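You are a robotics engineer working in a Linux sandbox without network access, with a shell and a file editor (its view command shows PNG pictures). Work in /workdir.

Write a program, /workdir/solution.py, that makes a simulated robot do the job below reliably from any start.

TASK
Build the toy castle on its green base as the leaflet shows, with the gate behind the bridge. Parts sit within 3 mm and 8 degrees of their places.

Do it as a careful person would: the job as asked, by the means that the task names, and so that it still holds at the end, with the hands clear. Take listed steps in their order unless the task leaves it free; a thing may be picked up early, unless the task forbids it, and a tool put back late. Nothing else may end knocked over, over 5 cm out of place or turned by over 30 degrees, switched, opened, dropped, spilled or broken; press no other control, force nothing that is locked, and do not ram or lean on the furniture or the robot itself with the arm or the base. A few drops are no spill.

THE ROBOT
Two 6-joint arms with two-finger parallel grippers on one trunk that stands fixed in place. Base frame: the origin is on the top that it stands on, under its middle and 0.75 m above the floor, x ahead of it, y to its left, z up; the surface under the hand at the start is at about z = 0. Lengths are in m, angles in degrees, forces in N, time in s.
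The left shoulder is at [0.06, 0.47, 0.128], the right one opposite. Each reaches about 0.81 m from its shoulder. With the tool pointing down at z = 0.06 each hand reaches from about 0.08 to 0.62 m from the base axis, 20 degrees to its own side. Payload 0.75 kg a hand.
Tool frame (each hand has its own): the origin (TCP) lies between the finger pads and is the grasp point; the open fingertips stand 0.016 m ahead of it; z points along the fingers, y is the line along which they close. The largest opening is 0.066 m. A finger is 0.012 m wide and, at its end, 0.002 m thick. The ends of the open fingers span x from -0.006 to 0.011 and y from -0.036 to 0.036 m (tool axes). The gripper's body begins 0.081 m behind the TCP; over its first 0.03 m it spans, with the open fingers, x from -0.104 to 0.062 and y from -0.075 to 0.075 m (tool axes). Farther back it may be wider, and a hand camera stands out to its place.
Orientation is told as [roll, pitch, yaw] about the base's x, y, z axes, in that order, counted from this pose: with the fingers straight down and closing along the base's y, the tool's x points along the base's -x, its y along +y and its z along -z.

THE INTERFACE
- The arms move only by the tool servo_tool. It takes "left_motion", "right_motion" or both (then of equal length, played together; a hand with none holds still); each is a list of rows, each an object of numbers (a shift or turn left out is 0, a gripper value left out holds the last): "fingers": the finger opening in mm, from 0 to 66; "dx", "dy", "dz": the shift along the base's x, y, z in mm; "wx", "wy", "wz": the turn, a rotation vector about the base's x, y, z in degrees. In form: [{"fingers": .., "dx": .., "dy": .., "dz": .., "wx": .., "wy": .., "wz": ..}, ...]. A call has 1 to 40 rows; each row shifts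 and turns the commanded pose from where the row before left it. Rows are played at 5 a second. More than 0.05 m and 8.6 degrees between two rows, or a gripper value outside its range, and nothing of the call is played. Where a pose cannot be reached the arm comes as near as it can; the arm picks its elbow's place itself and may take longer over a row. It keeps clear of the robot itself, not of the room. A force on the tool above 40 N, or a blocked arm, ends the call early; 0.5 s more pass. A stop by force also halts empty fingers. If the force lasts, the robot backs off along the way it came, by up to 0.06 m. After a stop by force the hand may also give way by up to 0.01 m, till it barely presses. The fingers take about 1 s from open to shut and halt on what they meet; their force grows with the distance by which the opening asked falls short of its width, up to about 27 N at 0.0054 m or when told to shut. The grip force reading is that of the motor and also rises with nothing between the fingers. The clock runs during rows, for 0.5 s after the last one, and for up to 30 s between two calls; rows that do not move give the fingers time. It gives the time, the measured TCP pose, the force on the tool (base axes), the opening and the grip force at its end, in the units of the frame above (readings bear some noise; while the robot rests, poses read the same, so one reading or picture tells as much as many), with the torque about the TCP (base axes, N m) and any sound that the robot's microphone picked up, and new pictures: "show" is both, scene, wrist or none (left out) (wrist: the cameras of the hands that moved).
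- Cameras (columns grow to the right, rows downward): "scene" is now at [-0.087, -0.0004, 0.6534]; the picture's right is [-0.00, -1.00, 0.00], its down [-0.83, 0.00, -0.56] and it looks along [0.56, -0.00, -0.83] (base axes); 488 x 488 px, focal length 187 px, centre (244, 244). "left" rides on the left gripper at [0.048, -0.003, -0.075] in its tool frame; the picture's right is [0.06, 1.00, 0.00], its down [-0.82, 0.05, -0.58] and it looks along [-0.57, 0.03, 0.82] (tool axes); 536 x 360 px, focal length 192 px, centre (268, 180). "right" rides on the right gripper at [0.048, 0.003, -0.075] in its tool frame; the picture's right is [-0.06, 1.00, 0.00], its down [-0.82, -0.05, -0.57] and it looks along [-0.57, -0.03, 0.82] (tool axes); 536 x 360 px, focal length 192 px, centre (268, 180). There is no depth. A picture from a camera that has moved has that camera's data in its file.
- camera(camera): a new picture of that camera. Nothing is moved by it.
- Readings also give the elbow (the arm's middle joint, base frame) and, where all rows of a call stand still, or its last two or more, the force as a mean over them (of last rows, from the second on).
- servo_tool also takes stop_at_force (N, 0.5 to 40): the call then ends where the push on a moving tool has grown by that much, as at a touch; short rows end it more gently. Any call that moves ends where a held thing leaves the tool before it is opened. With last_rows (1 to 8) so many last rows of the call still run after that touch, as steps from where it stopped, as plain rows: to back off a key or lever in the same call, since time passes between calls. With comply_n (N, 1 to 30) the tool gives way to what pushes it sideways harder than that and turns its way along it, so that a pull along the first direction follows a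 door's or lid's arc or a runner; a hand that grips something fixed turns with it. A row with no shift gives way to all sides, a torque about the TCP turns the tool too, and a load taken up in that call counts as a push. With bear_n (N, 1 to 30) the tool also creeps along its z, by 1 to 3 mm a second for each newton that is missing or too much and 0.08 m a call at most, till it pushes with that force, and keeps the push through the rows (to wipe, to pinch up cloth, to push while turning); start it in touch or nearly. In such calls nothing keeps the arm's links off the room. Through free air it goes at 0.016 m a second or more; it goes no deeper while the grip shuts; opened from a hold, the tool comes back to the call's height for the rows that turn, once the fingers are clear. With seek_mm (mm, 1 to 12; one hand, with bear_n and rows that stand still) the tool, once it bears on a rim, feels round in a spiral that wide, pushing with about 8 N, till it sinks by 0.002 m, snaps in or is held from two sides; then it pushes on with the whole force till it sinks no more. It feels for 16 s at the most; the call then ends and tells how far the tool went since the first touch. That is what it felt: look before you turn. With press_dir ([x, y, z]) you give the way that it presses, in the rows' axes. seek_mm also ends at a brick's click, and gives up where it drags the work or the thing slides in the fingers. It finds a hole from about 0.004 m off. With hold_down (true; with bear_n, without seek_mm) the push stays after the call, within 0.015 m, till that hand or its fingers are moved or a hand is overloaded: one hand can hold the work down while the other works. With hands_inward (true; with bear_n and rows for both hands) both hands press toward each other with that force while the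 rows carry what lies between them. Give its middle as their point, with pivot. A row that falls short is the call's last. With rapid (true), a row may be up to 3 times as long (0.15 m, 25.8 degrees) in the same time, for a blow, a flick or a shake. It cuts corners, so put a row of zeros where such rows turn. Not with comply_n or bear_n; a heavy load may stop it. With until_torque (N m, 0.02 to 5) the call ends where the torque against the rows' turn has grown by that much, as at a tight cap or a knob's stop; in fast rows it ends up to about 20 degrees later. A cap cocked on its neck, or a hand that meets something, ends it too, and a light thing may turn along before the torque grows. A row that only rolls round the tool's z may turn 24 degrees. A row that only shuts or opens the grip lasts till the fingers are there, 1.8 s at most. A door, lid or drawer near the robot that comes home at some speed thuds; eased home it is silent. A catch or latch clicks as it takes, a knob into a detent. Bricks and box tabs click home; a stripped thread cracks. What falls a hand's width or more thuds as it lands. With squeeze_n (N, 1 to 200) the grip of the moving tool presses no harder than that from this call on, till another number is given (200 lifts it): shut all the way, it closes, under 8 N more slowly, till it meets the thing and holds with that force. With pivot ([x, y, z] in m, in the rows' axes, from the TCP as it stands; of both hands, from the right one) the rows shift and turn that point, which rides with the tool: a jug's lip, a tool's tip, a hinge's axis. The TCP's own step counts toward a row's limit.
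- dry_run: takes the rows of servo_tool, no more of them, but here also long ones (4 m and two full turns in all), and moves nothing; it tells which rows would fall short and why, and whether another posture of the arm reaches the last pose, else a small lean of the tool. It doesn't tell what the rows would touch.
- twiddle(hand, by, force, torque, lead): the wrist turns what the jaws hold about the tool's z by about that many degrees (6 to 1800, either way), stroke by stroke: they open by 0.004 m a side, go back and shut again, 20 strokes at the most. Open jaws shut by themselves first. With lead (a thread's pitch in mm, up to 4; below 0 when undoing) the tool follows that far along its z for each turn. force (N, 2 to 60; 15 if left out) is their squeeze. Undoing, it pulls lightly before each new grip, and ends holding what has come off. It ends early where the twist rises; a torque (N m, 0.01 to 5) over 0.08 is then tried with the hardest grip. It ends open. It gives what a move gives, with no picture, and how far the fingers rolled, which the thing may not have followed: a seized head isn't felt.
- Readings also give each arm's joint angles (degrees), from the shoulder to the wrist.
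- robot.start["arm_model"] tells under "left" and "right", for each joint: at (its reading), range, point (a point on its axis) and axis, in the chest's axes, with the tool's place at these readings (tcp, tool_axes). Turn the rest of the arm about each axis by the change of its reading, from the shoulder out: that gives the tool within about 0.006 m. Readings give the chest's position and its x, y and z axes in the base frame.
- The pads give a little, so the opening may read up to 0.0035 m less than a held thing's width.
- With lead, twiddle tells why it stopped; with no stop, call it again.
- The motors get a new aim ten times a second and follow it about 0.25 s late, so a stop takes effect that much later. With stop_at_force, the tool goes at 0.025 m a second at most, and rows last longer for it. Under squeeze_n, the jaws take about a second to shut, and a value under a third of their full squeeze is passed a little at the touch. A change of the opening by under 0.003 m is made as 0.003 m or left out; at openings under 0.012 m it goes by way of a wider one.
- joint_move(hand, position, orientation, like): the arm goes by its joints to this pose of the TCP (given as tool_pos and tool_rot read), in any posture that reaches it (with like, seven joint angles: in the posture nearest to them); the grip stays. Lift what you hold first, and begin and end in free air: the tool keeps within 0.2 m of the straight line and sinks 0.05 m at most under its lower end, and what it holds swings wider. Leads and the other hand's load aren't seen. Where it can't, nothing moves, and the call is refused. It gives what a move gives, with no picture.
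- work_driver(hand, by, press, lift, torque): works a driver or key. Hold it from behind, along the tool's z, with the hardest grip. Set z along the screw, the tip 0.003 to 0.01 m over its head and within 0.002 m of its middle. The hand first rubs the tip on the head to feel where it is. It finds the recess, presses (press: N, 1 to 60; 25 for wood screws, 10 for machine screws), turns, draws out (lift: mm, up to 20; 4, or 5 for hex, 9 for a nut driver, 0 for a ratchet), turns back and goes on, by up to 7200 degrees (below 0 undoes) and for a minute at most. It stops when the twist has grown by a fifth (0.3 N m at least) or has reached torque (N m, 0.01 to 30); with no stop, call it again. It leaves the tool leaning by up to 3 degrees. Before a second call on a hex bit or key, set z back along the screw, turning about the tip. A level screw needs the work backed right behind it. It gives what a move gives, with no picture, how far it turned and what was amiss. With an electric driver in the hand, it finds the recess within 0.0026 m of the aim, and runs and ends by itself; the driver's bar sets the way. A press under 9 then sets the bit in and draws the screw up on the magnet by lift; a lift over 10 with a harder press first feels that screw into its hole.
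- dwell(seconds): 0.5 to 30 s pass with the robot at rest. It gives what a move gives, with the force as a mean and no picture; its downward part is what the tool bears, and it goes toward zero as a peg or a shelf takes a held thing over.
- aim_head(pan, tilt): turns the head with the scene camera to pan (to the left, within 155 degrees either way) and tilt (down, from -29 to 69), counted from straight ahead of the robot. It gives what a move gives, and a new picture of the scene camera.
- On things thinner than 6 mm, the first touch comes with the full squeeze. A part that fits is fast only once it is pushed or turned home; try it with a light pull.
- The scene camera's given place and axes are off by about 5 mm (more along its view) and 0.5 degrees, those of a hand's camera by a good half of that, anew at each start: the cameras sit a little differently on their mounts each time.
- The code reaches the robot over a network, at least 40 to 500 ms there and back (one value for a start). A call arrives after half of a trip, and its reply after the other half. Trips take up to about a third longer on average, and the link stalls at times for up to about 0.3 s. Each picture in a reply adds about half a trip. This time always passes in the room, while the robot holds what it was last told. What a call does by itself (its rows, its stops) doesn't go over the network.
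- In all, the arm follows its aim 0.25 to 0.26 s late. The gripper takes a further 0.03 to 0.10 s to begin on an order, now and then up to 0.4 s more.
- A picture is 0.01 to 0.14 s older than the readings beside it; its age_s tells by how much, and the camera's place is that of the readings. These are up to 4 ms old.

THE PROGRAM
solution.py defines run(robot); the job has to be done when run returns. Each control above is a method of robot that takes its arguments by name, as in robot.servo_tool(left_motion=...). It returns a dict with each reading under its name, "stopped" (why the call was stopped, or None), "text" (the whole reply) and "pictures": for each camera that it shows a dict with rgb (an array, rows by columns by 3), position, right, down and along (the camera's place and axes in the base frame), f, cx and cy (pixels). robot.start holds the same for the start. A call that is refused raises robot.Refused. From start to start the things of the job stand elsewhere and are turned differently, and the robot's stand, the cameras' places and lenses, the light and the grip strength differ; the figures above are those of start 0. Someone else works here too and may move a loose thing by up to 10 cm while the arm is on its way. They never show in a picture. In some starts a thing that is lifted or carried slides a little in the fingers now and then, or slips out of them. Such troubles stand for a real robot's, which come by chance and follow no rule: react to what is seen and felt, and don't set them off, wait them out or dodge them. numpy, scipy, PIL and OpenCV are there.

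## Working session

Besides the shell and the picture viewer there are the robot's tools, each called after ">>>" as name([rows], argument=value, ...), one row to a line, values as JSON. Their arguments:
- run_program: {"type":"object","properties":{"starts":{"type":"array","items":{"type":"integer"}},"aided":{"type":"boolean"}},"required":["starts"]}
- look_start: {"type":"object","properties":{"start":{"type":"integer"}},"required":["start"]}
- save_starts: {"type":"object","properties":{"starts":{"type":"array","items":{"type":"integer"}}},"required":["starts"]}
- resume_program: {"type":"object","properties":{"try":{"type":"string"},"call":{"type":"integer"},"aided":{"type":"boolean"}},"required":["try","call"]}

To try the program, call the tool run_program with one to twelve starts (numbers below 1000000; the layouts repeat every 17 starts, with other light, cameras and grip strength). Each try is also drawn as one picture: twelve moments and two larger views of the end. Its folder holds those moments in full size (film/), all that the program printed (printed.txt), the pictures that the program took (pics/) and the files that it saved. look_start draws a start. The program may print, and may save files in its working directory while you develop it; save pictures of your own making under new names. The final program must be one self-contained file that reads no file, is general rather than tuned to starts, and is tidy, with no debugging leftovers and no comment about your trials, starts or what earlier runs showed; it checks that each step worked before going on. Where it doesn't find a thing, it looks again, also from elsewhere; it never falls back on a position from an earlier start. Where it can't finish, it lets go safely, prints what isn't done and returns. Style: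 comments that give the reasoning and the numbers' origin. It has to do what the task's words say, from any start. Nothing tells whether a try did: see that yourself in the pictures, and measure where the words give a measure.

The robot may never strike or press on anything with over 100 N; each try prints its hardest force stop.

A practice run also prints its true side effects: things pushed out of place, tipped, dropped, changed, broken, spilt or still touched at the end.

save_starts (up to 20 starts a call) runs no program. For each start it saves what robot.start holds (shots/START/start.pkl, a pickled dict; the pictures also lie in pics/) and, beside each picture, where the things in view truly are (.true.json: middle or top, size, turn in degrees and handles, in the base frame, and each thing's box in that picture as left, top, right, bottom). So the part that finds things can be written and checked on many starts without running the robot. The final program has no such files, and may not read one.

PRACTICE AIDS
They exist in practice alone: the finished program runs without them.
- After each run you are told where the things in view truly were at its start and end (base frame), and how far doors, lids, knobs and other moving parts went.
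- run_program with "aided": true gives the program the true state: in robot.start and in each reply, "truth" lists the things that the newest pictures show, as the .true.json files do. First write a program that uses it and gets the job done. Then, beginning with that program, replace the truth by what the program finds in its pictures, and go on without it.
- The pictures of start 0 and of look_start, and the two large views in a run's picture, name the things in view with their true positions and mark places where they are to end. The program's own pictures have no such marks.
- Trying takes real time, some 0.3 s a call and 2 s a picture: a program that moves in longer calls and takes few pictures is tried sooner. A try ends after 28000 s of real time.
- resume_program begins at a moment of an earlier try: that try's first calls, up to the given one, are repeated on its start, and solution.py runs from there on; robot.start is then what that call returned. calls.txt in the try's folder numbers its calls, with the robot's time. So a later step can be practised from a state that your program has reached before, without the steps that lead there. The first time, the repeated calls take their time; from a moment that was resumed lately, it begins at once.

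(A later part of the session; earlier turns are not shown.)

```bash
cd /workdir && cat dev/chk.py && ls runs/047_start158 && cat > tmp/end047.txt <<'EOF'
truly, at the end (base frame, m): castle base middle [0.342, 0.013, 0.013], turned -90.0 degrees; grey tower middle [0.302, 0.083, 0.047], turned -91.0 degrees; cream turret middle [0.299, -0.06, 0.109], turned -91.0 degrees; brown roof middle [0.3, 0.086, 0.169], turned 180.0 degrees; grey tower middle [0.424, 0.012, 0.047], turned 150.0 degrees; cream turret middle [0.3, 0.086, 0.109], turned -151.0 degrees; brown roof middle [0.428, 0.012, 0.169], turned -120.0 degrees; grey tower middle [0.302, -0.058, 0.047], turned 29.0 degrees; cream turret middle [0.428, 0.012, 0.109], turned -90.0 degrees; brown roof middle [0.299, -0.06, 0.169], turned -120.0 degrees; beige gate middle [0.299, 0.013, 0.041], turned -90.0 degrees; grey battlement middle [0.364, 0.049, 0.041], turned -30.0 degrees; grey battlement middle [0.364, -0.024, 0.041], turned 29.0 degrees; white keep middle [0.342, 0.012, 0.082], turned -150.0 degrees; red flag middle [0.342, 0.003, 0.175], turned -90.0 degrees; brown bridge middle [0.262, 0.013, 0.021], turned 90.0 degrees
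truly, at the end (base frame, m): castle base middle [0.356, 0.014, 0.013], turned -91.0 degrees; grey tower middle [0.316, 0.084, 0.047], turned -91.0 degrees; cream turret middle [0.312, -0.059, 0.109], turned -151.0 degrees; brown roof middle [0.441, 0.012, 0.169], turned -120.0 degrees; grey tower middle [0.315, -0.056, 0.047], turned 29.0 degrees; cream turret middle [0.314, 0.087, 0.109], turned -91.0 degrees; brown roof middle [0.314, 0.087, 0.169], turned -121.0 degrees; grey tower middle [0.437, 0.013, 0.047], turned 149.0 degrees; cream turret middle [0.441, 0.012, 0.109], turned -90.0 degrees; brown roof middle [0.312, -0.06, 0.169], turned -121.0 degrees; beige gate middle [0.314, 0.014, 0.041], turned -91.0 degrees; grey battlement middle [0.376, -0.024, 0.041], turned -151.0 degrees; grey battlement middle [0.378, 0.05, 0.041], turned -31.0 degrees; white keep middle [0.356, 0.013, 0.082], turned -91.0 degrees; red flag middle [0.356, 0.004, 0.175], turned -91.0 degrees; brown bridge middle [0.277, 0.015, 0.021], turned -91.0 degrees
truly, at the end (base frame, m): castle base middle [0.349, 0.008, 0.013], turned -92.0 degrees; grey tower middle [0.311, 0.079, 0.047], turned -92.0 degrees; cream turret middle [0.309, 0.082, 0.109], turned -32.0 degrees; brown roof middle [0.31, 0.082, 0.169], turned -2.0 degrees; grey tower middle [0.307, -0.061, 0.047], turned 28.0 degrees; cream turret middle [0.305, -0.064, 0.109], turned 28.0 degrees; brown roof middle [0.435, 0.006, 0.169], turned 58.0 degrees; grey tower middle [0.43, 0.006, 0.047], turned 147.0 degrees; cream turret middle [0.434, 0.006, 0.109], turned -92.0 degrees; brown roof middle [0.305, -0.064, 0.169], turned 59.0 degrees; beige gate middle [0.307, 0.009, 0.041], turned -91.0 degrees; grey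 battlement middle [0.369, -0.03, 0.041], turned -151.0 degrees; grey battlement middle [0.371, 0.045, 0.041], turned -32.0 degrees; white keep middle [0.349, 0.008, 0.082], turned -91.0 degrees; red flag middle [0.349, -0.001, 0.175], turned -91.0 degrees; brown bridge middle [0.269, 0.01, 0.021], turned 89.0 degrees
truly, at the end (base frame, m): castle base middle [0.312, 0.012, 0.013], turned -88.0 degrees; grey tower middle [0.269, 0.081, 0.047], turned -88.0 degrees; cream turret middle [0.397, 0.014, 0.109], turned 92.0 degrees; brown roof middle [0.398, 0.013, 0.169], turned -118.0 degrees; grey tower middle [0.274, -0.06, 0.047], turned 32.0 degrees; cream turret middle [0.266, 0.084, 0.109], turned -28.0 degrees; brown roof middle [0.271, -0.064, 0.169], turned -118.0 degrees; grey tower middle [0.393, 0.014, 0.047], turned 152.0 degrees; cream turret middle [0.272, -0.064, 0.109], turned 152.0 degrees; brown roof middle [0.266, 0.084, 0.169], turned -58.0 degrees; beige gate middle [0.269, 0.009, 0.041], turned -88.0 degrees; grey battlement middle [0.334, -0.025, 0.041], turned -148.0 degrees; grey battlement middle [0.331, 0.049, 0.041], turned -28.0 degrees; white keep middle [0.312, 0.012, 0.082], turned -88.0 degrees; red flag middle [0.312, 0.003, 0.175], turned -87.0 degrees; brown bridge middle [0.232, 0.009, 0.021], turned -88.0 degrees
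truly, at the end (base frame, m): castle base middle [0.319, 0.014, 0.013], turned -92.0 degrees; grey tower middle [0.281, 0.085, 0.047], turned -92.0 degrees; cream turret middle [0.273, -0.059, 0.109], turned -153.0 degrees; brown roof middle [0.28, 0.089, 0.169], turned -122.0 degrees; grey tower middle [0.4, 0.01, 0.047], turned 148.0 degrees; cream turret middle [0.404, 0.009, 0.109], turned -93.0 degrees; brown roof middle [0.273, -0.059, 0.169], turned -122.0 degrees; grey tower middle [0.276, -0.055, 0.047], turned 27.0 degrees; cream turret middle [0.279, 0.088, 0.109], turned 148.0 degrees; brown roof middle [0.403, 0.009, 0.169], turned -123.0 degrees; beige gate middle [0.277, 0.016, 0.041], turned -92.0 degrees; grey battlement middle [0.339, -0.024, 0.041], turned 28.0 degrees; grey battlement middle [0.341, 0.05, 0.041], turned -32.0 degrees; white keep middle [0.319, 0.013, 0.082], turned -153.0 degrees; red flag middle [0.318, 0.005, 0.175], turned -92.0 degrees; brown bridge middle [0.239, 0.016, 0.021], turned -92.0 degrees
truly, at the end (base frame, m): castle base middle [0.301, 0.015, 0.013], turned -93.0 degrees; grey tower middle [0.263, 0.087, 0.047], turned -93.0 degrees; cream turret middle [0.385, 0.011, 0.109], turned 87.0 degrees; brown roof middle [0.385, 0.012, 0.169], turned -3.0 degrees; grey tower middle [0.382, 0.012, 0.047], turned 147.0 degrees; cream turret middle [0.254, -0.056, 0.109], turned -153.0 degrees; brown roof middle [0.254, -0.056, 0.169], turned -123.0 degrees; grey tower middle [0.257, -0.053, 0.047], turned 27.0 degrees; cream turret middle [0.262, 0.091, 0.109], turned 147.0 degrees; brown roof middle [0.262, 0.092, 0.169], turned -123.0 degrees; beige gate middle [0.258, 0.018, 0.041], turned -93.0 degrees; grey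 battlement middle [0.319, -0.023, 0.041], turned -153.0 degrees; grey battlement middle [0.324, 0.051, 0.041], turned -33.0 degrees; white keep middle [0.3, 0.016, 0.082], turned -153.0 degrees; red flag middle [0.3, 0.006, 0.175], turned -92.0 degrees; brown bridge middle [0.22, 0.019, 0.021], turned 87.0 degrees
truly, at the end (base frame, m): castle base middle [0.353, 0.012, 0.013], turned -90.0 degrees; grey tower middle [0.313, 0.082, 0.047], turned -90.0 degrees; cream turret middle [0.311, -0.06, 0.109], turned -90.0 degrees; brown roof middle [0.31, 0.086, 0.169], turned -120.0 degrees; grey tower middle [0.434, 0.012, 0.047], turned 150.0 degrees; cream turret middle [0.311, 0.086, 0.109], turned -30.0 degrees; brown roof middle [0.311, -0.06, 0.169], turned -120.0 degrees; grey tower middle [0.312, -0.057, 0.047], turned 30.0 degrees; cream turret middle [0.438, 0.012, 0.109], turned -90.0 degrees; brown roof middle [0.439, 0.012, 0.169], turned -59.0 degrees; beige gate middle [0.311, 0.013, 0.041], turned -90.0 degrees; grey battlement middle [0.374, -0.025, 0.041], turned -150.0 degrees; grey battlement middle [0.374, 0.049, 0.041], turned -31.0 degrees; white keep middle [0.354, 0.012, 0.082], turned -90.0 degrees; red flag middle [0.353, 0.003, 0.175], turned -89.0 degrees; brown bridge middle [0.272, 0.013, 0.021], turned -90.0 degrees
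truly, at the end (base frame, m): castle base middle [0.312, 0.013, 0.013], turned -92.0 degrees; grey tower middle [0.274, 0.084, 0.047], turned -92.0 degrees; cream turret middle [0.397, 0.009, 0.109], turned 88.0 degrees; brown roof middle [0.272, 0.089, 0.169], turned -122.0 degrees; grey tower middle [0.393, 0.01, 0.047], turned 148.0 degrees; cream turret middle [0.268, -0.06, 0.109], turned 28.0 degrees; brown roof middle [0.397, 0.01, 0.169], turned -62.0 degrees; grey tower middle [0.27, -0.057, 0.047], turned 28.0 degrees; cream turret middle [0.272, 0.088, 0.109], turned 88.0 degrees; brown roof middle [0.268, -0.06, 0.169], turned -61.0 degrees; beige gate middle [0.27, 0.015, 0.041], turned -92.0 degrees; grey battlement middle [0.333, -0.025, 0.041], turned -151.0 degrees; grey battlement middle [0.334, 0.048, 0.041], turned -32.0 degrees; white keep middle [0.312, 0.012, 0.082], turned -152.0 degrees; red flag middle [0.311, 0.003, 0.175], turned -92.0 degrees; brown bridge middle [0.232, 0.016, 0.021], turned -92.0 degrees
truly, at the end (base frame, m): castle base middle [0.363, 0.015, 0.013], turned -89.0 degrees; grey tower middle [0.321, 0.084, 0.047], turned -89.0 degrees; cream turret middle [0.319, 0.087, 0.109], turned -29.0 degrees; brown roof middle [0.319, 0.087, 0.169], turned -179.0 degrees; grey tower middle [0.444, 0.017, 0.047], turned 152.0 degrees; cream turret middle [0.322, -0.059, 0.109], turned 32.0 degrees; brown roof middle [0.448, 0.017, 0.169], turned 61.0 degrees; grey tower middle [0.324, -0.056, 0.047], turned 33.0 degrees; cream turret middle [0.448, 0.017, 0.109], turned -148.0 degrees; brown roof middle [0.321, -0.059, 0.169], turned -119.0 degrees; beige gate middle [0.32, 0.014, 0.041], turned -89.0 degrees; grey battlement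 middle [0.385, -0.021, 0.041], turned -150.0 degrees; grey battlement middle [0.384, 0.051, 0.041], turned -28.0 degrees; white keep middle [0.363, 0.015, 0.082], turned -148.0 degrees; red flag middle [0.363, 0.006, 0.175], turned -88.0 degrees; brown bridge middle [0.284, 0.013, 0.021], turned -89.0 degrees
truly, at the end (base frame, m): castle base middle [0.352, 0.008, 0.013], turned -91.0 degrees; grey tower middle [0.311, -0.061, 0.047], turned 29.0 degrees; cream turret middle [0.437, 0.007, 0.109], turned 89.0 degrees; brown roof middle [0.311, 0.081, 0.169], turned -122.0 degrees; grey tower middle [0.433, 0.007, 0.047], turned 149.0 degrees; cream turret middle [0.309, -0.064, 0.109], turned -151.0 degrees; brown roof middle [0.31, -0.064, 0.169], turned -121.0 degrees; grey tower middle [0.313, 0.079, 0.047], turned -91.0 degrees; cream turret middle [0.311, 0.082, 0.109], turned -31.0 degrees; brown roof middle [0.437, 0.007, 0.169], turned -62.0 degrees; beige gate middle [0.31, 0.009, 0.041], turned -91.0 degrees; grey battlement middle [0.373, -0.029, 0.041], turned -151.0 degrees; grey battlement middle [0.375, 0.044, 0.041], turned -31.0 degrees; white keep middle [0.352, 0.008, 0.082], turned -151.0 degrees; red flag middle [0.353, -0.002, 0.175], turned -91.0 degrees; brown bridge middle [0.272, 0.009, 0.021], turned -92.0 degrees
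truly, at the end (base frame, m): castle base middle [0.331, 0.015, 0.013], turned -91.0 degrees; grey tower middle [0.291, 0.085, 0.047], turned -91.0 degrees; cream turret middle [0.287, -0.058, 0.109], turned -151.0 degrees; brown roof middle [0.289, 0.09, 0.169], turned 59.0 degrees; grey tower middle [0.412, 0.014, 0.047], turned 149.0 degrees; cream turret middle [0.288, 0.089, 0.109], turned 29.0 degrees; brown roof middle [0.416, 0.015, 0.169], turned 60.0 degrees; grey tower middle [0.29, -0.055, 0.047], turned 29.0 degrees; cream turret middle [0.416, 0.014, 0.109], turned -150.0 degrees; brown roof middle [0.287, -0.058, 0.169], turned 60.0 degrees; beige gate middle [0.289, 0.015, 0.041], turned -91.0 degrees; grey battlement middle [0.352, -0.022, 0.041], turned -150.0 degrees; grey battlement middle [0.353, 0.05, 0.041], turned -31.0 degrees; white keep middle [0.331, 0.015, 0.082], turned -91.0 degrees; red flag middle [0.331, 0.005, 0.175], turned -90.0 degrees; brown bridge middle [0.251, 0.016, 0.021], turned 90.0 degrees
truly, at the end (base frame, m): castle base middle [0.327, 0.008, 0.013], turned -93.0 degrees; grey tower middle [0.289, 0.08, 0.047], turned -93.0 degrees; cream turret middle [0.281, -0.063, 0.109], turned -153.0 degrees; brown roof middle [0.411, 0.005, 0.169], turned 177.0 degrees; grey tower middle [0.407, 0.004, 0.047], turned 148.0 degrees; cream turret middle [0.287, 0.083, 0.109], turned -93.0 degrees; brown roof middle [0.28, -0.062, 0.169], turned -125.0 degrees; grey tower middle [0.283, -0.06, 0.047], turned 27.0 degrees; cream turret middle [0.411, 0.004, 0.109], turned -92.0 degrees; brown roof middle [0.287, 0.083, 0.169], turned -123.0 degrees; beige gate middle [0.284, 0.009, 0.041], turned -93.0 degrees; grey battlement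 middle [0.346, -0.029, 0.041], turned 27.0 degrees; grey battlement middle [0.349, 0.044, 0.041], turned -33.0 degrees; white keep middle [0.327, 0.008, 0.082], turned -93.0 degrees; red flag middle [0.326, -0.001, 0.175], turned -93.0 degrees; brown bridge middle [0.246, 0.013, 0.021], turned -92.0 degrees
EOF
python dev/chk.py < tmp/end047.txt; cmp solution.py old/final_047.py && echo same
```

```text
"""check a 'truly, at the end' line from stdin or a run's last truth: worst offsets"""
import sys,re,numpy as np
def check(line):
    T=re.findall(r'([a-z ]+) middle \[([^\]]*)\], turned (-?[\d.]+)',line); T=[(n.strip().split()[-1],1000*np.array(eval(p)),float(y)) for n,p,y in T]
    b=[t for t in T if t[0]=='base'][0]; R=lambda a:np.array([[np.cos(np.radians(a)),-np.sin(np.radians(a))],[np.sin(np.radians(a)),np.cos(np.radians(a))]])
    by=b[2]+90; P=lambda r,a:R(a)@[r,0]; out=[]
    for n,p,y in T:
        l=R(-by)@(p[:2]-b[1][:2]); y-=by
        if n=='tower': l=l-R(y)@[3.5,1.5]; opts=[(P(85,a),47,a+150,360) for a in (0,120,240)]
        elif n=='turret': opts=[(P(85,a),108.5,90,60) for a in (0,120,240)]
        elif n=='roof': opts=[(P(85,a),168.5,0,60) for a in (0,120,240)]
        elif n=='gate': opts=[(P(42.5,180),41,90,180)]
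        elif n=='battlement': opts=[(P(42.5,a),41,a+90,180) for a in (60,300)]
        elif n=='keep': opts=[(P(0,0),82,90,60)]
        elif n=='bridge': opts=[(P(80,180),20.7,90,180)]
        elif n=='flag': l=l-R(y)@[9.5,0]; opts=[(P(0,0),175,-90,360)]
        else: continue
        c,z,yy,m=min(opts,key=lambda o:np.linalg.norm(o[0]-l))
        out.append((n,np.hypot(np.linalg.norm(c-l),p[2]-z),abs((y-yy+m/2)%m-m/2)))
    d=max(out,key=lambda o:o[1]); a=max(out,key=lambda o:o[2])
    return f"{len(out)} parts; worst {d[1]:.1f} mm ({d[0]}), {a[2]:.0f} deg ({a[0]})"
if __name__=='__main__':
    for line in sys.stdin:
        if 'middle' in line: print(check(line))
calls.txt
film
film.png
pics
printed.txt
solution.py
15 parts; worst 1.6 mm (tower), 1 deg (tower)
15 parts; worst 1.6 mm (turret), 1 deg (roof)
15 parts; worst 1.5 mm (roof), 1 deg (tower)
15 parts; worst 2.3 mm (roof), 1 deg (flag)
15 parts; worst 2.3 mm (roof), 1 deg (turret)
15 parts; worst 1.8 mm (roof), 1 deg (flag)
15 parts; worst 1.8 mm (turret), 1 deg (roof)
15 parts; worst 1.5 mm (turret), 1 deg (roof)
15 parts; worst 1.2 mm (battlement), 2 deg (tower)
15 parts; worst 2.0 mm (roof), 1 deg (roof)
15 parts; worst 1.9 mm (turret), 1 deg (roof)
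15 parts; worst 1.8 mm (roof), 2 deg (roof)
same
```

View /workdir/runs/047_start160/film.png

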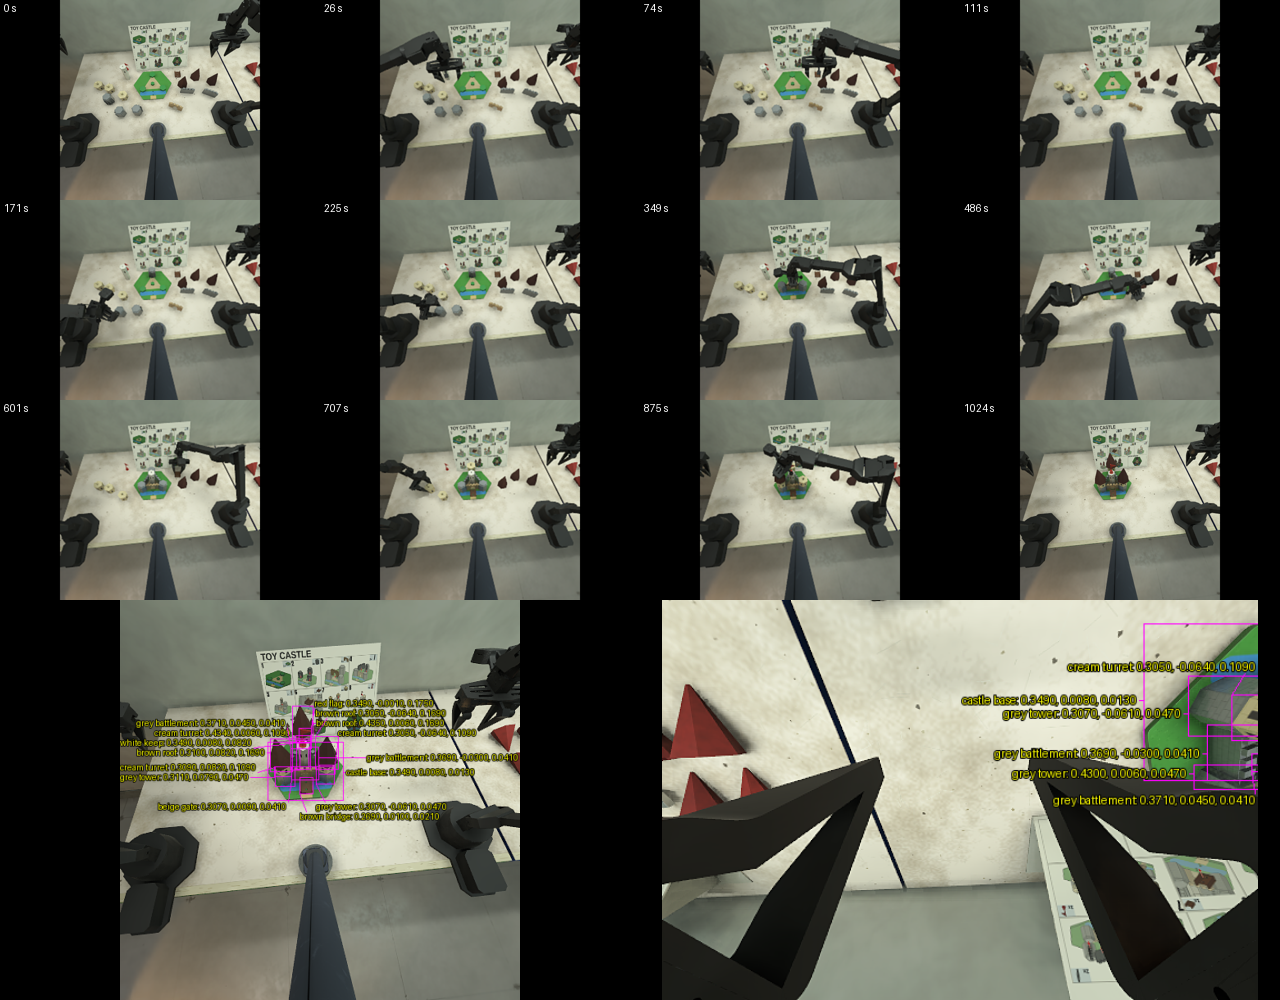

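```bash
cd /workdir && cat dev/sheet.py; for s in 160 163 167 168; do echo == $s; cat runs/047_start$s/printed.txt; ls runs/047_start$s/pics | grep png | tr '\n' ' ' | cut -c1-1500; echo; done; head -30 runs/047_start160/calls.txt
```

```text
"""sheet.py RUN names...: contact sheet of a run's pictures -> tmp/a.png"""
import sys,glob,cv2,numpy as np
d=glob.glob(f'/workdir/runs/{sys.argv[1]}*')[0]; ims=[]
for n in sys.argv[2:]:
    f=glob.glob(f'{d}/pics/{int(n):03d}_*.png')[0]; im=cv2.imread(f)
    if im.shape[0]!=360: im=cv2.resize(im[60:388],(536,360))
    cv2.putText(im,f.split('/')[-1][:-4],(5,20),0,0.6,(0,255,255),2); ims.append(im)
while len(ims)%3: ims.append(ims[0]*0)
cv2.imwrite('/workdir/tmp/a.png',np.vstack([np.hstack(ims[k:k+3]) for k in range(0,len(ims),3)]))
== 160
Trouble: the tower is not where the fingers are to shut.
The castle is built.
000_left.png 000_right.png 000_scene.png 011_scene.png 012_scene.png 016_left.png 020_left.png 024_left.png 028_left.png 032_left.png 036_left.png 039_left.png 048_right.png 052_right.png 056_right.png 059_right.png 063_right.png 067_right.png 071_right.png 079_scene.png 080_scene.png 089_left.png 091_left.png 098_left.png 100_left.png 106_left.png 111_left.png 121_left.png 128_scene.png 129_scene.png 132_right.png 139_left.png 148_left.png 151_left.png 158_left.png 161_left.png 163_left.png 167_left.png 176_left.png 178_left.png 185_left.png 187_left.png 194_left.png 198_left.png 213_right.png 215_right.png 222_right.png 225_right.png 227_right.png 229_right.png 235_right.png 243_right.png 245_right.png 251_right.png 254_right.png 259_right.png 261_right.png 266_right.png 275_right.png 278_right.png 281_right.png 285_right.png 287_right.png 290_right.png 293_right.png 305_left.png 307_left.png 309_left.png 317_left.png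 319_left.png 321_left.png 323_left.png 325_left.png 328_left.png 331_left.png 336_left.png 346_left.png 351_left.png 357_left.png 360_left.png 365_left.png 370_left.png 380_right.png 383_right.png 385_right.png 391_right.png 394_right.png 397_right.png 400_right.png 411_left.png 413_left.png 416_left.png 422_left.png 425_left.png 429_left.png 433_left.png 441_left.png 444_left.png 452_left.png 455_left.png 457_left.png 461_left.png 470_left.png 474_left.png 480_left.png 482_left.png 485_left.png 489_left.png 498_left.png 502_left.png 508_left.png 510_left.png 

== 163
Trouble: the turret is not where the fingers are to shut.
The castle is built.
000_left.png 000_right.png 000_scene.png 010_scene.png 011_scene.png 015_left.png 018_left.png 022_left.png 026_left.png 030_left.png 034_left.png 037_left.png 045_right.png 048_right.png 052_right.png 056_right.png 059_right.png 063_right.png 066_right.png 074_scene.png 075_scene.png 084_left.png 086_left.png 094_left.png 096_left.png 100_left.png 105_left.png 115_left.png 117_left.png 126_left.png 129_left.png 134_left.png 138_left.png 147_left.png 149_left.png 155_left.png 157_left.png 160_left.png 165_left.png 177_right.png 180_right.png 186_right.png 188_right.png 190_right.png 192_right.png 195_right.png 197_right.png 201_right.png 203_right.png 209_right.png 216_right.png 219_right.png 221_right.png 227_right.png 230_right.png 233_right.png 235_right.png 240_right.png 248_right.png 250_right.png 252_right.png 257_right.png 260_right.png 262_right.png 264_right.png 267_right.png 279_left.png 281_left.png 283_left.png 289_left.png 291_left.png 293_left.png 295_left.png 301_left.png 309_left.png 312_left.png 319_left.png 322_left.png 329_left.png 333_left.png 345_right.png 348_right.png 351_right.png 358_right.png 361_right.png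 363_right.png 366_right.png 378_left.png 382_left.png 387_left.png 390_left.png 393_left.png 397_left.png 405_left.png 408_left.png 417_left.png 419_left.png 422_left.png 426_left.png 435_left.png 441_scene.png 442_scene.png 445_left.png 448_left.png 451_left.png 454_left.png 462_right.png 468_left.png 476_left.png 479_left.png 486_left.png 488_lef

== 167
Trouble: the tower is not where the fingers are to shut.
The castle is built.
000_left.png 000_right.png 000_scene.png 009_scene.png 010_scene.png 014_left.png 018_left.png 022_left.png 025_left.png 029_left.png 033_left.png 037_left.png 046_right.png 050_right.png 053_right.png 057_right.png 061_right.png 065_right.png 068_right.png 076_scene.png 077_scene.png 086_left.png 088_left.png 097_left.png 099_left.png 102_left.png 105_left.png 110_left.png 119_left.png 127_scene.png 128_scene.png 131_left.png 134_left.png 137_left.png 143_left.png 150_right.png 157_left.png 166_left.png 168_left.png 175_left.png 177_left.png 183_left.png 188_left.png 199_left.png 202_left.png 211_left.png 214_left.png 220_left.png 225_left.png 238_right.png 242_right.png 247_right.png 250_right.png 252_right.png 254_right.png 259_right.png 268_right.png 271_right.png 276_right.png 279_right.png 281_right.png 283_right.png 288_right.png 300_right.png 303_right.png 307_right.png 312_right.png 314_right.png 323_right.png 326_right.png 338_left.png 340_left.png 347_left.png 350_left.png 352_left.png 355_left.png 360_left.png 369_left.png 372_left.png 381_left.png 384_left.png 390_left.png 394_left.png 405_right.png 408_right.png 410_right.png 415_right.png 418_right.png 425_right.png 428_right.png 439_left.png 442_left.png 449_left.png 451_left.png 454_left.png 458_left.png 467_left.png 471_left.png 477_left.png 479_left.png 482_left.png 486_left.png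 496_left.png 500_left.png 506_left.png 508_left.png 510_left.png 514_left.png 523_left.png 527_left.png 532_left.png 534_left.png 

== 168
Trouble: the turret is not where the fingers are to shut.
The castle is built.
000_left.png 000_right.png 000_scene.png 010_scene.png 011_scene.png 015_left.png 018_left.png 022_left.png 026_left.png 029_left.png 033_left.png 037_left.png 044_right.png 048_right.png 052_right.png 055_right.png 059_right.png 063_right.png 066_right.png 073_scene.png 074_scene.png 083_left.png 087_left.png 093_left.png 095_left.png 098_left.png 103_left.png 114_left.png 116_left.png 122_left.png 125_left.png 131_left.png 135_left.png 145_left.png 148_left.png 154_left.png 157_left.png 161_left.png 166_left.png 179_right.png 181_right.png 187_right.png 189_right.png 198_right.png 200_right.png 202_right.png 204_right.png 206_right.png 208_right.png 210_right.png 213_right.png 215_right.png 223_right.png 226_right.png 231_right.png 238_left.png 249_right.png 252_right.png 257_right.png 260_right.png 263_right.png 265_right.png 267_right.png 272_right.png 280_right.png 282_right.png 284_right.png 287_right.png 291_right.png 293_right.png 295_right.png 298_right.png 311_left.png 313_left.png 318_left.png 320_left.png 322_left.png 325_left.png 327_left.png 329_left.png 333_left.png 335_left.png 340_left.png 350_left.png 353_left.png 361_left.png 365_left.png 374_left.png 378_left.png 389_right.png 392_right.png 394_right.png 401_right.png 404_right.png 412_right.png 415_right.png 427_left.png 430_left.png 436_left.png 438_left.png 443_left.png 445_left.png 449_left.png 458_left.png 461_left.png 468_left.png 470_left.png 474_left.png 478_left.png 486_left.png 492_scene.png 493_

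1 1.1 s joint_move
2 2.3 s joint_move
3 2.7 s dry_run
4 5.4 s servo_tool
5 6.5 s joint_move
6 7.0 s dry_run
7 10.5 s servo_tool
8 11.6 s joint_move
9 12.0 s camera
10 13.9 s camera
11 16.6 s dry_run
12 20.7 s servo_tool
13 21.1 s camera
14 22.9 s dry_run
15 26.4 s servo_tool
16 26.9 s camera
17 28.6 s dry_run
18 31.9 s servo_tool
19 32.3 s camera
20 33.7 s dry_run
21 37.1 s servo_tool
22 37.5 s camera
23 38.8 s dry_run
24 42.1 s servo_tool
25 42.5 s camera
26 43.6 s dry_run
27 48.6 s servo_tool
28 49.0 s camera
29 50.0 s dry_run
30 52.9 s servo_tool
```

```bash
cd /workdir && for s in 168; do ls runs/047_start$s/pics | grep scene.png | tr '\n' ' '; done; echo
python - <<'EOF'
import cv2,numpy as np,glob
def im(s,n):
    f=glob.glob(f'runs/047_start{s}/pics/{n:03d}_*.png')[0]; a=cv2.imread(f)
    if a.shape[0]!=360: a=cv2.resize(a[130:298,60:310],(536,360),interpolation=cv2.INTER_CUBIC)
    cv2.putText(a,f'{s} '+f.split('/')[-1][:-4],(5,20),0,0.6,(0,255,255),2); return a
rows=[[im(160,80),im(160,121),im(160,129)],[im(163,75),im(163,435),im(163,442)],[im(167,77),im(167,119),im(167,128)],[im(168,74),im(168,486),im(168,493)]]
cv2.imwrite('tmp/a.png',np.vstack([np.hstack(r) for r in rows]))
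EOF
```

```text
000_scene.png 010_scene.png 011_scene.png 073_scene.png 074_scene.png 492_scene.png 493_scene.png 
```

View /workdir/tmp/a.png

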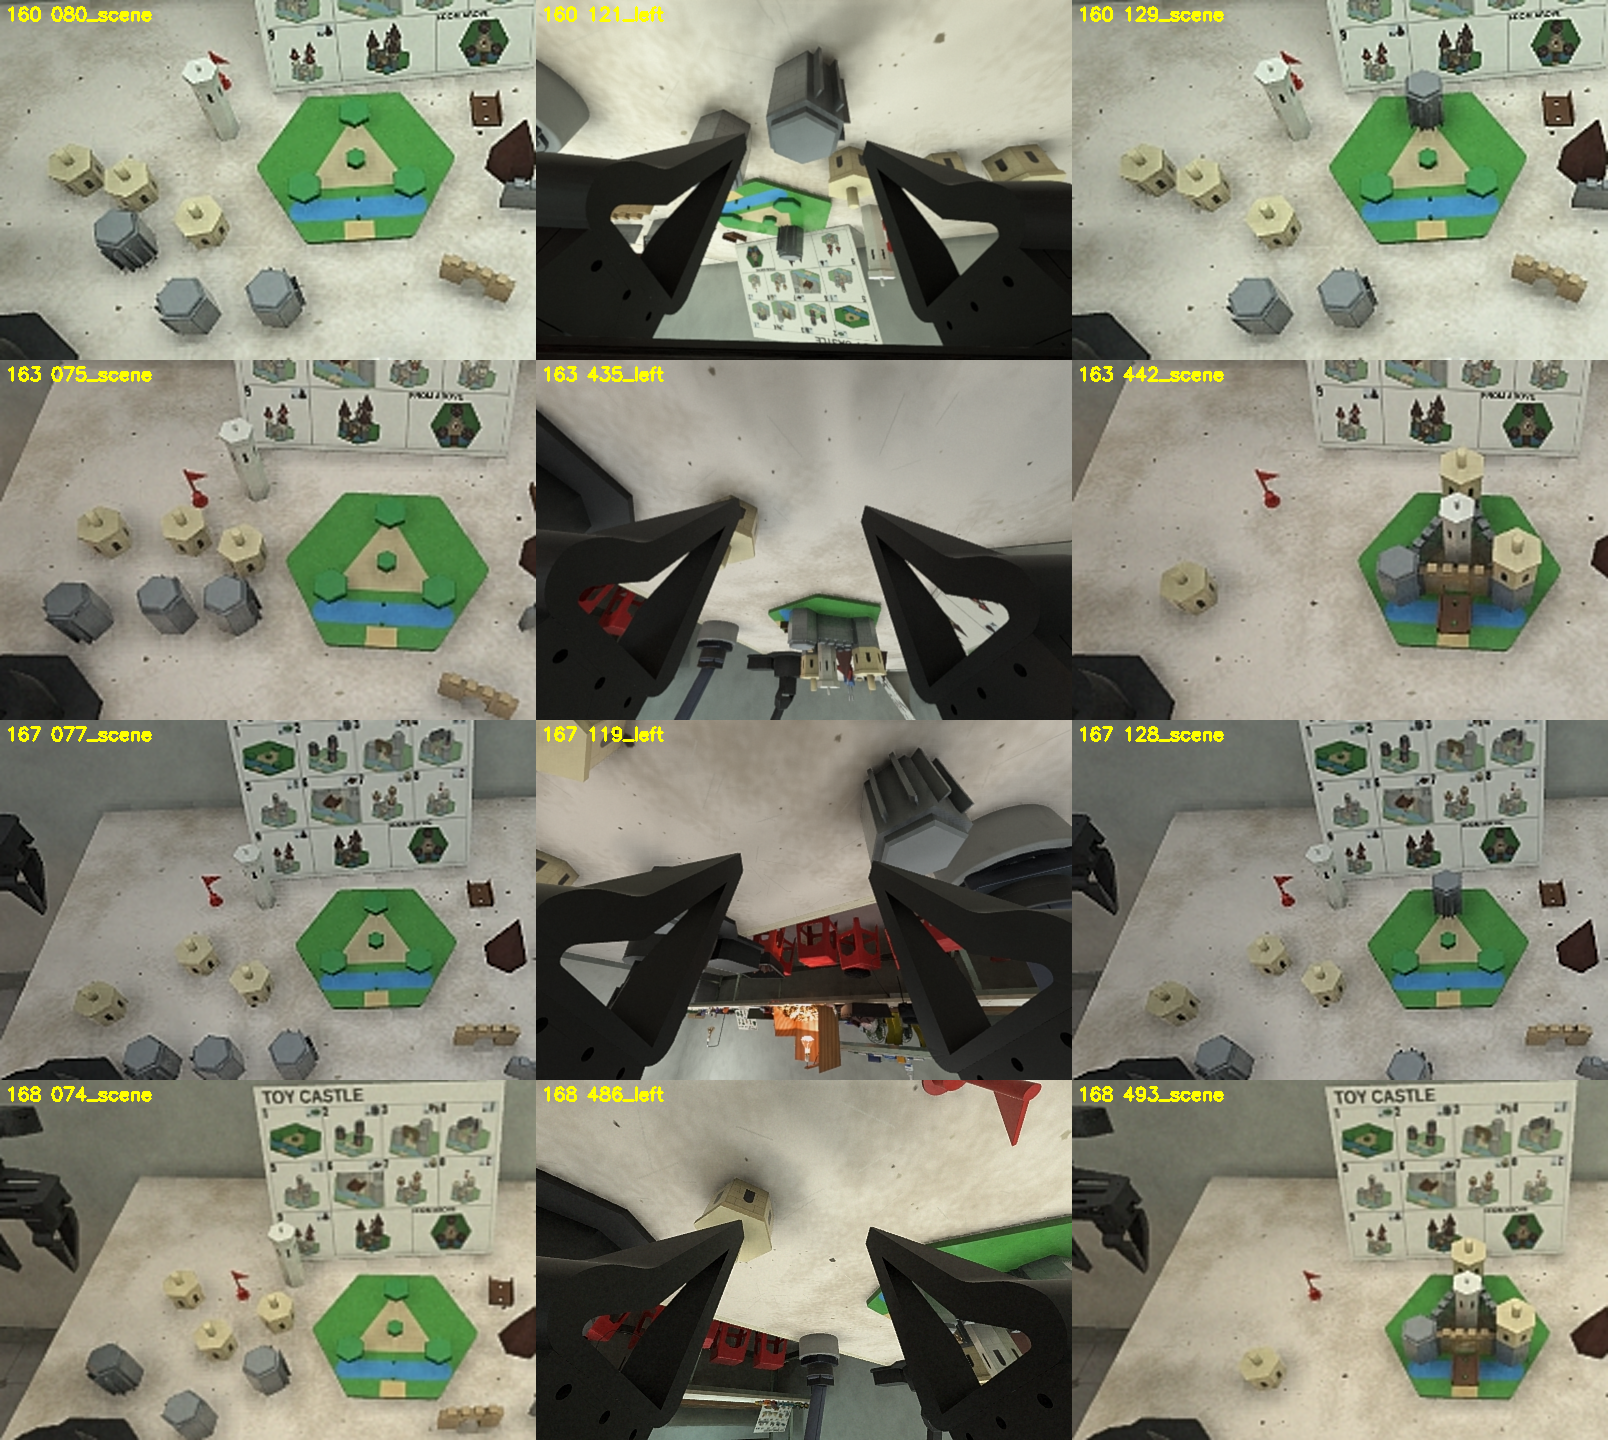

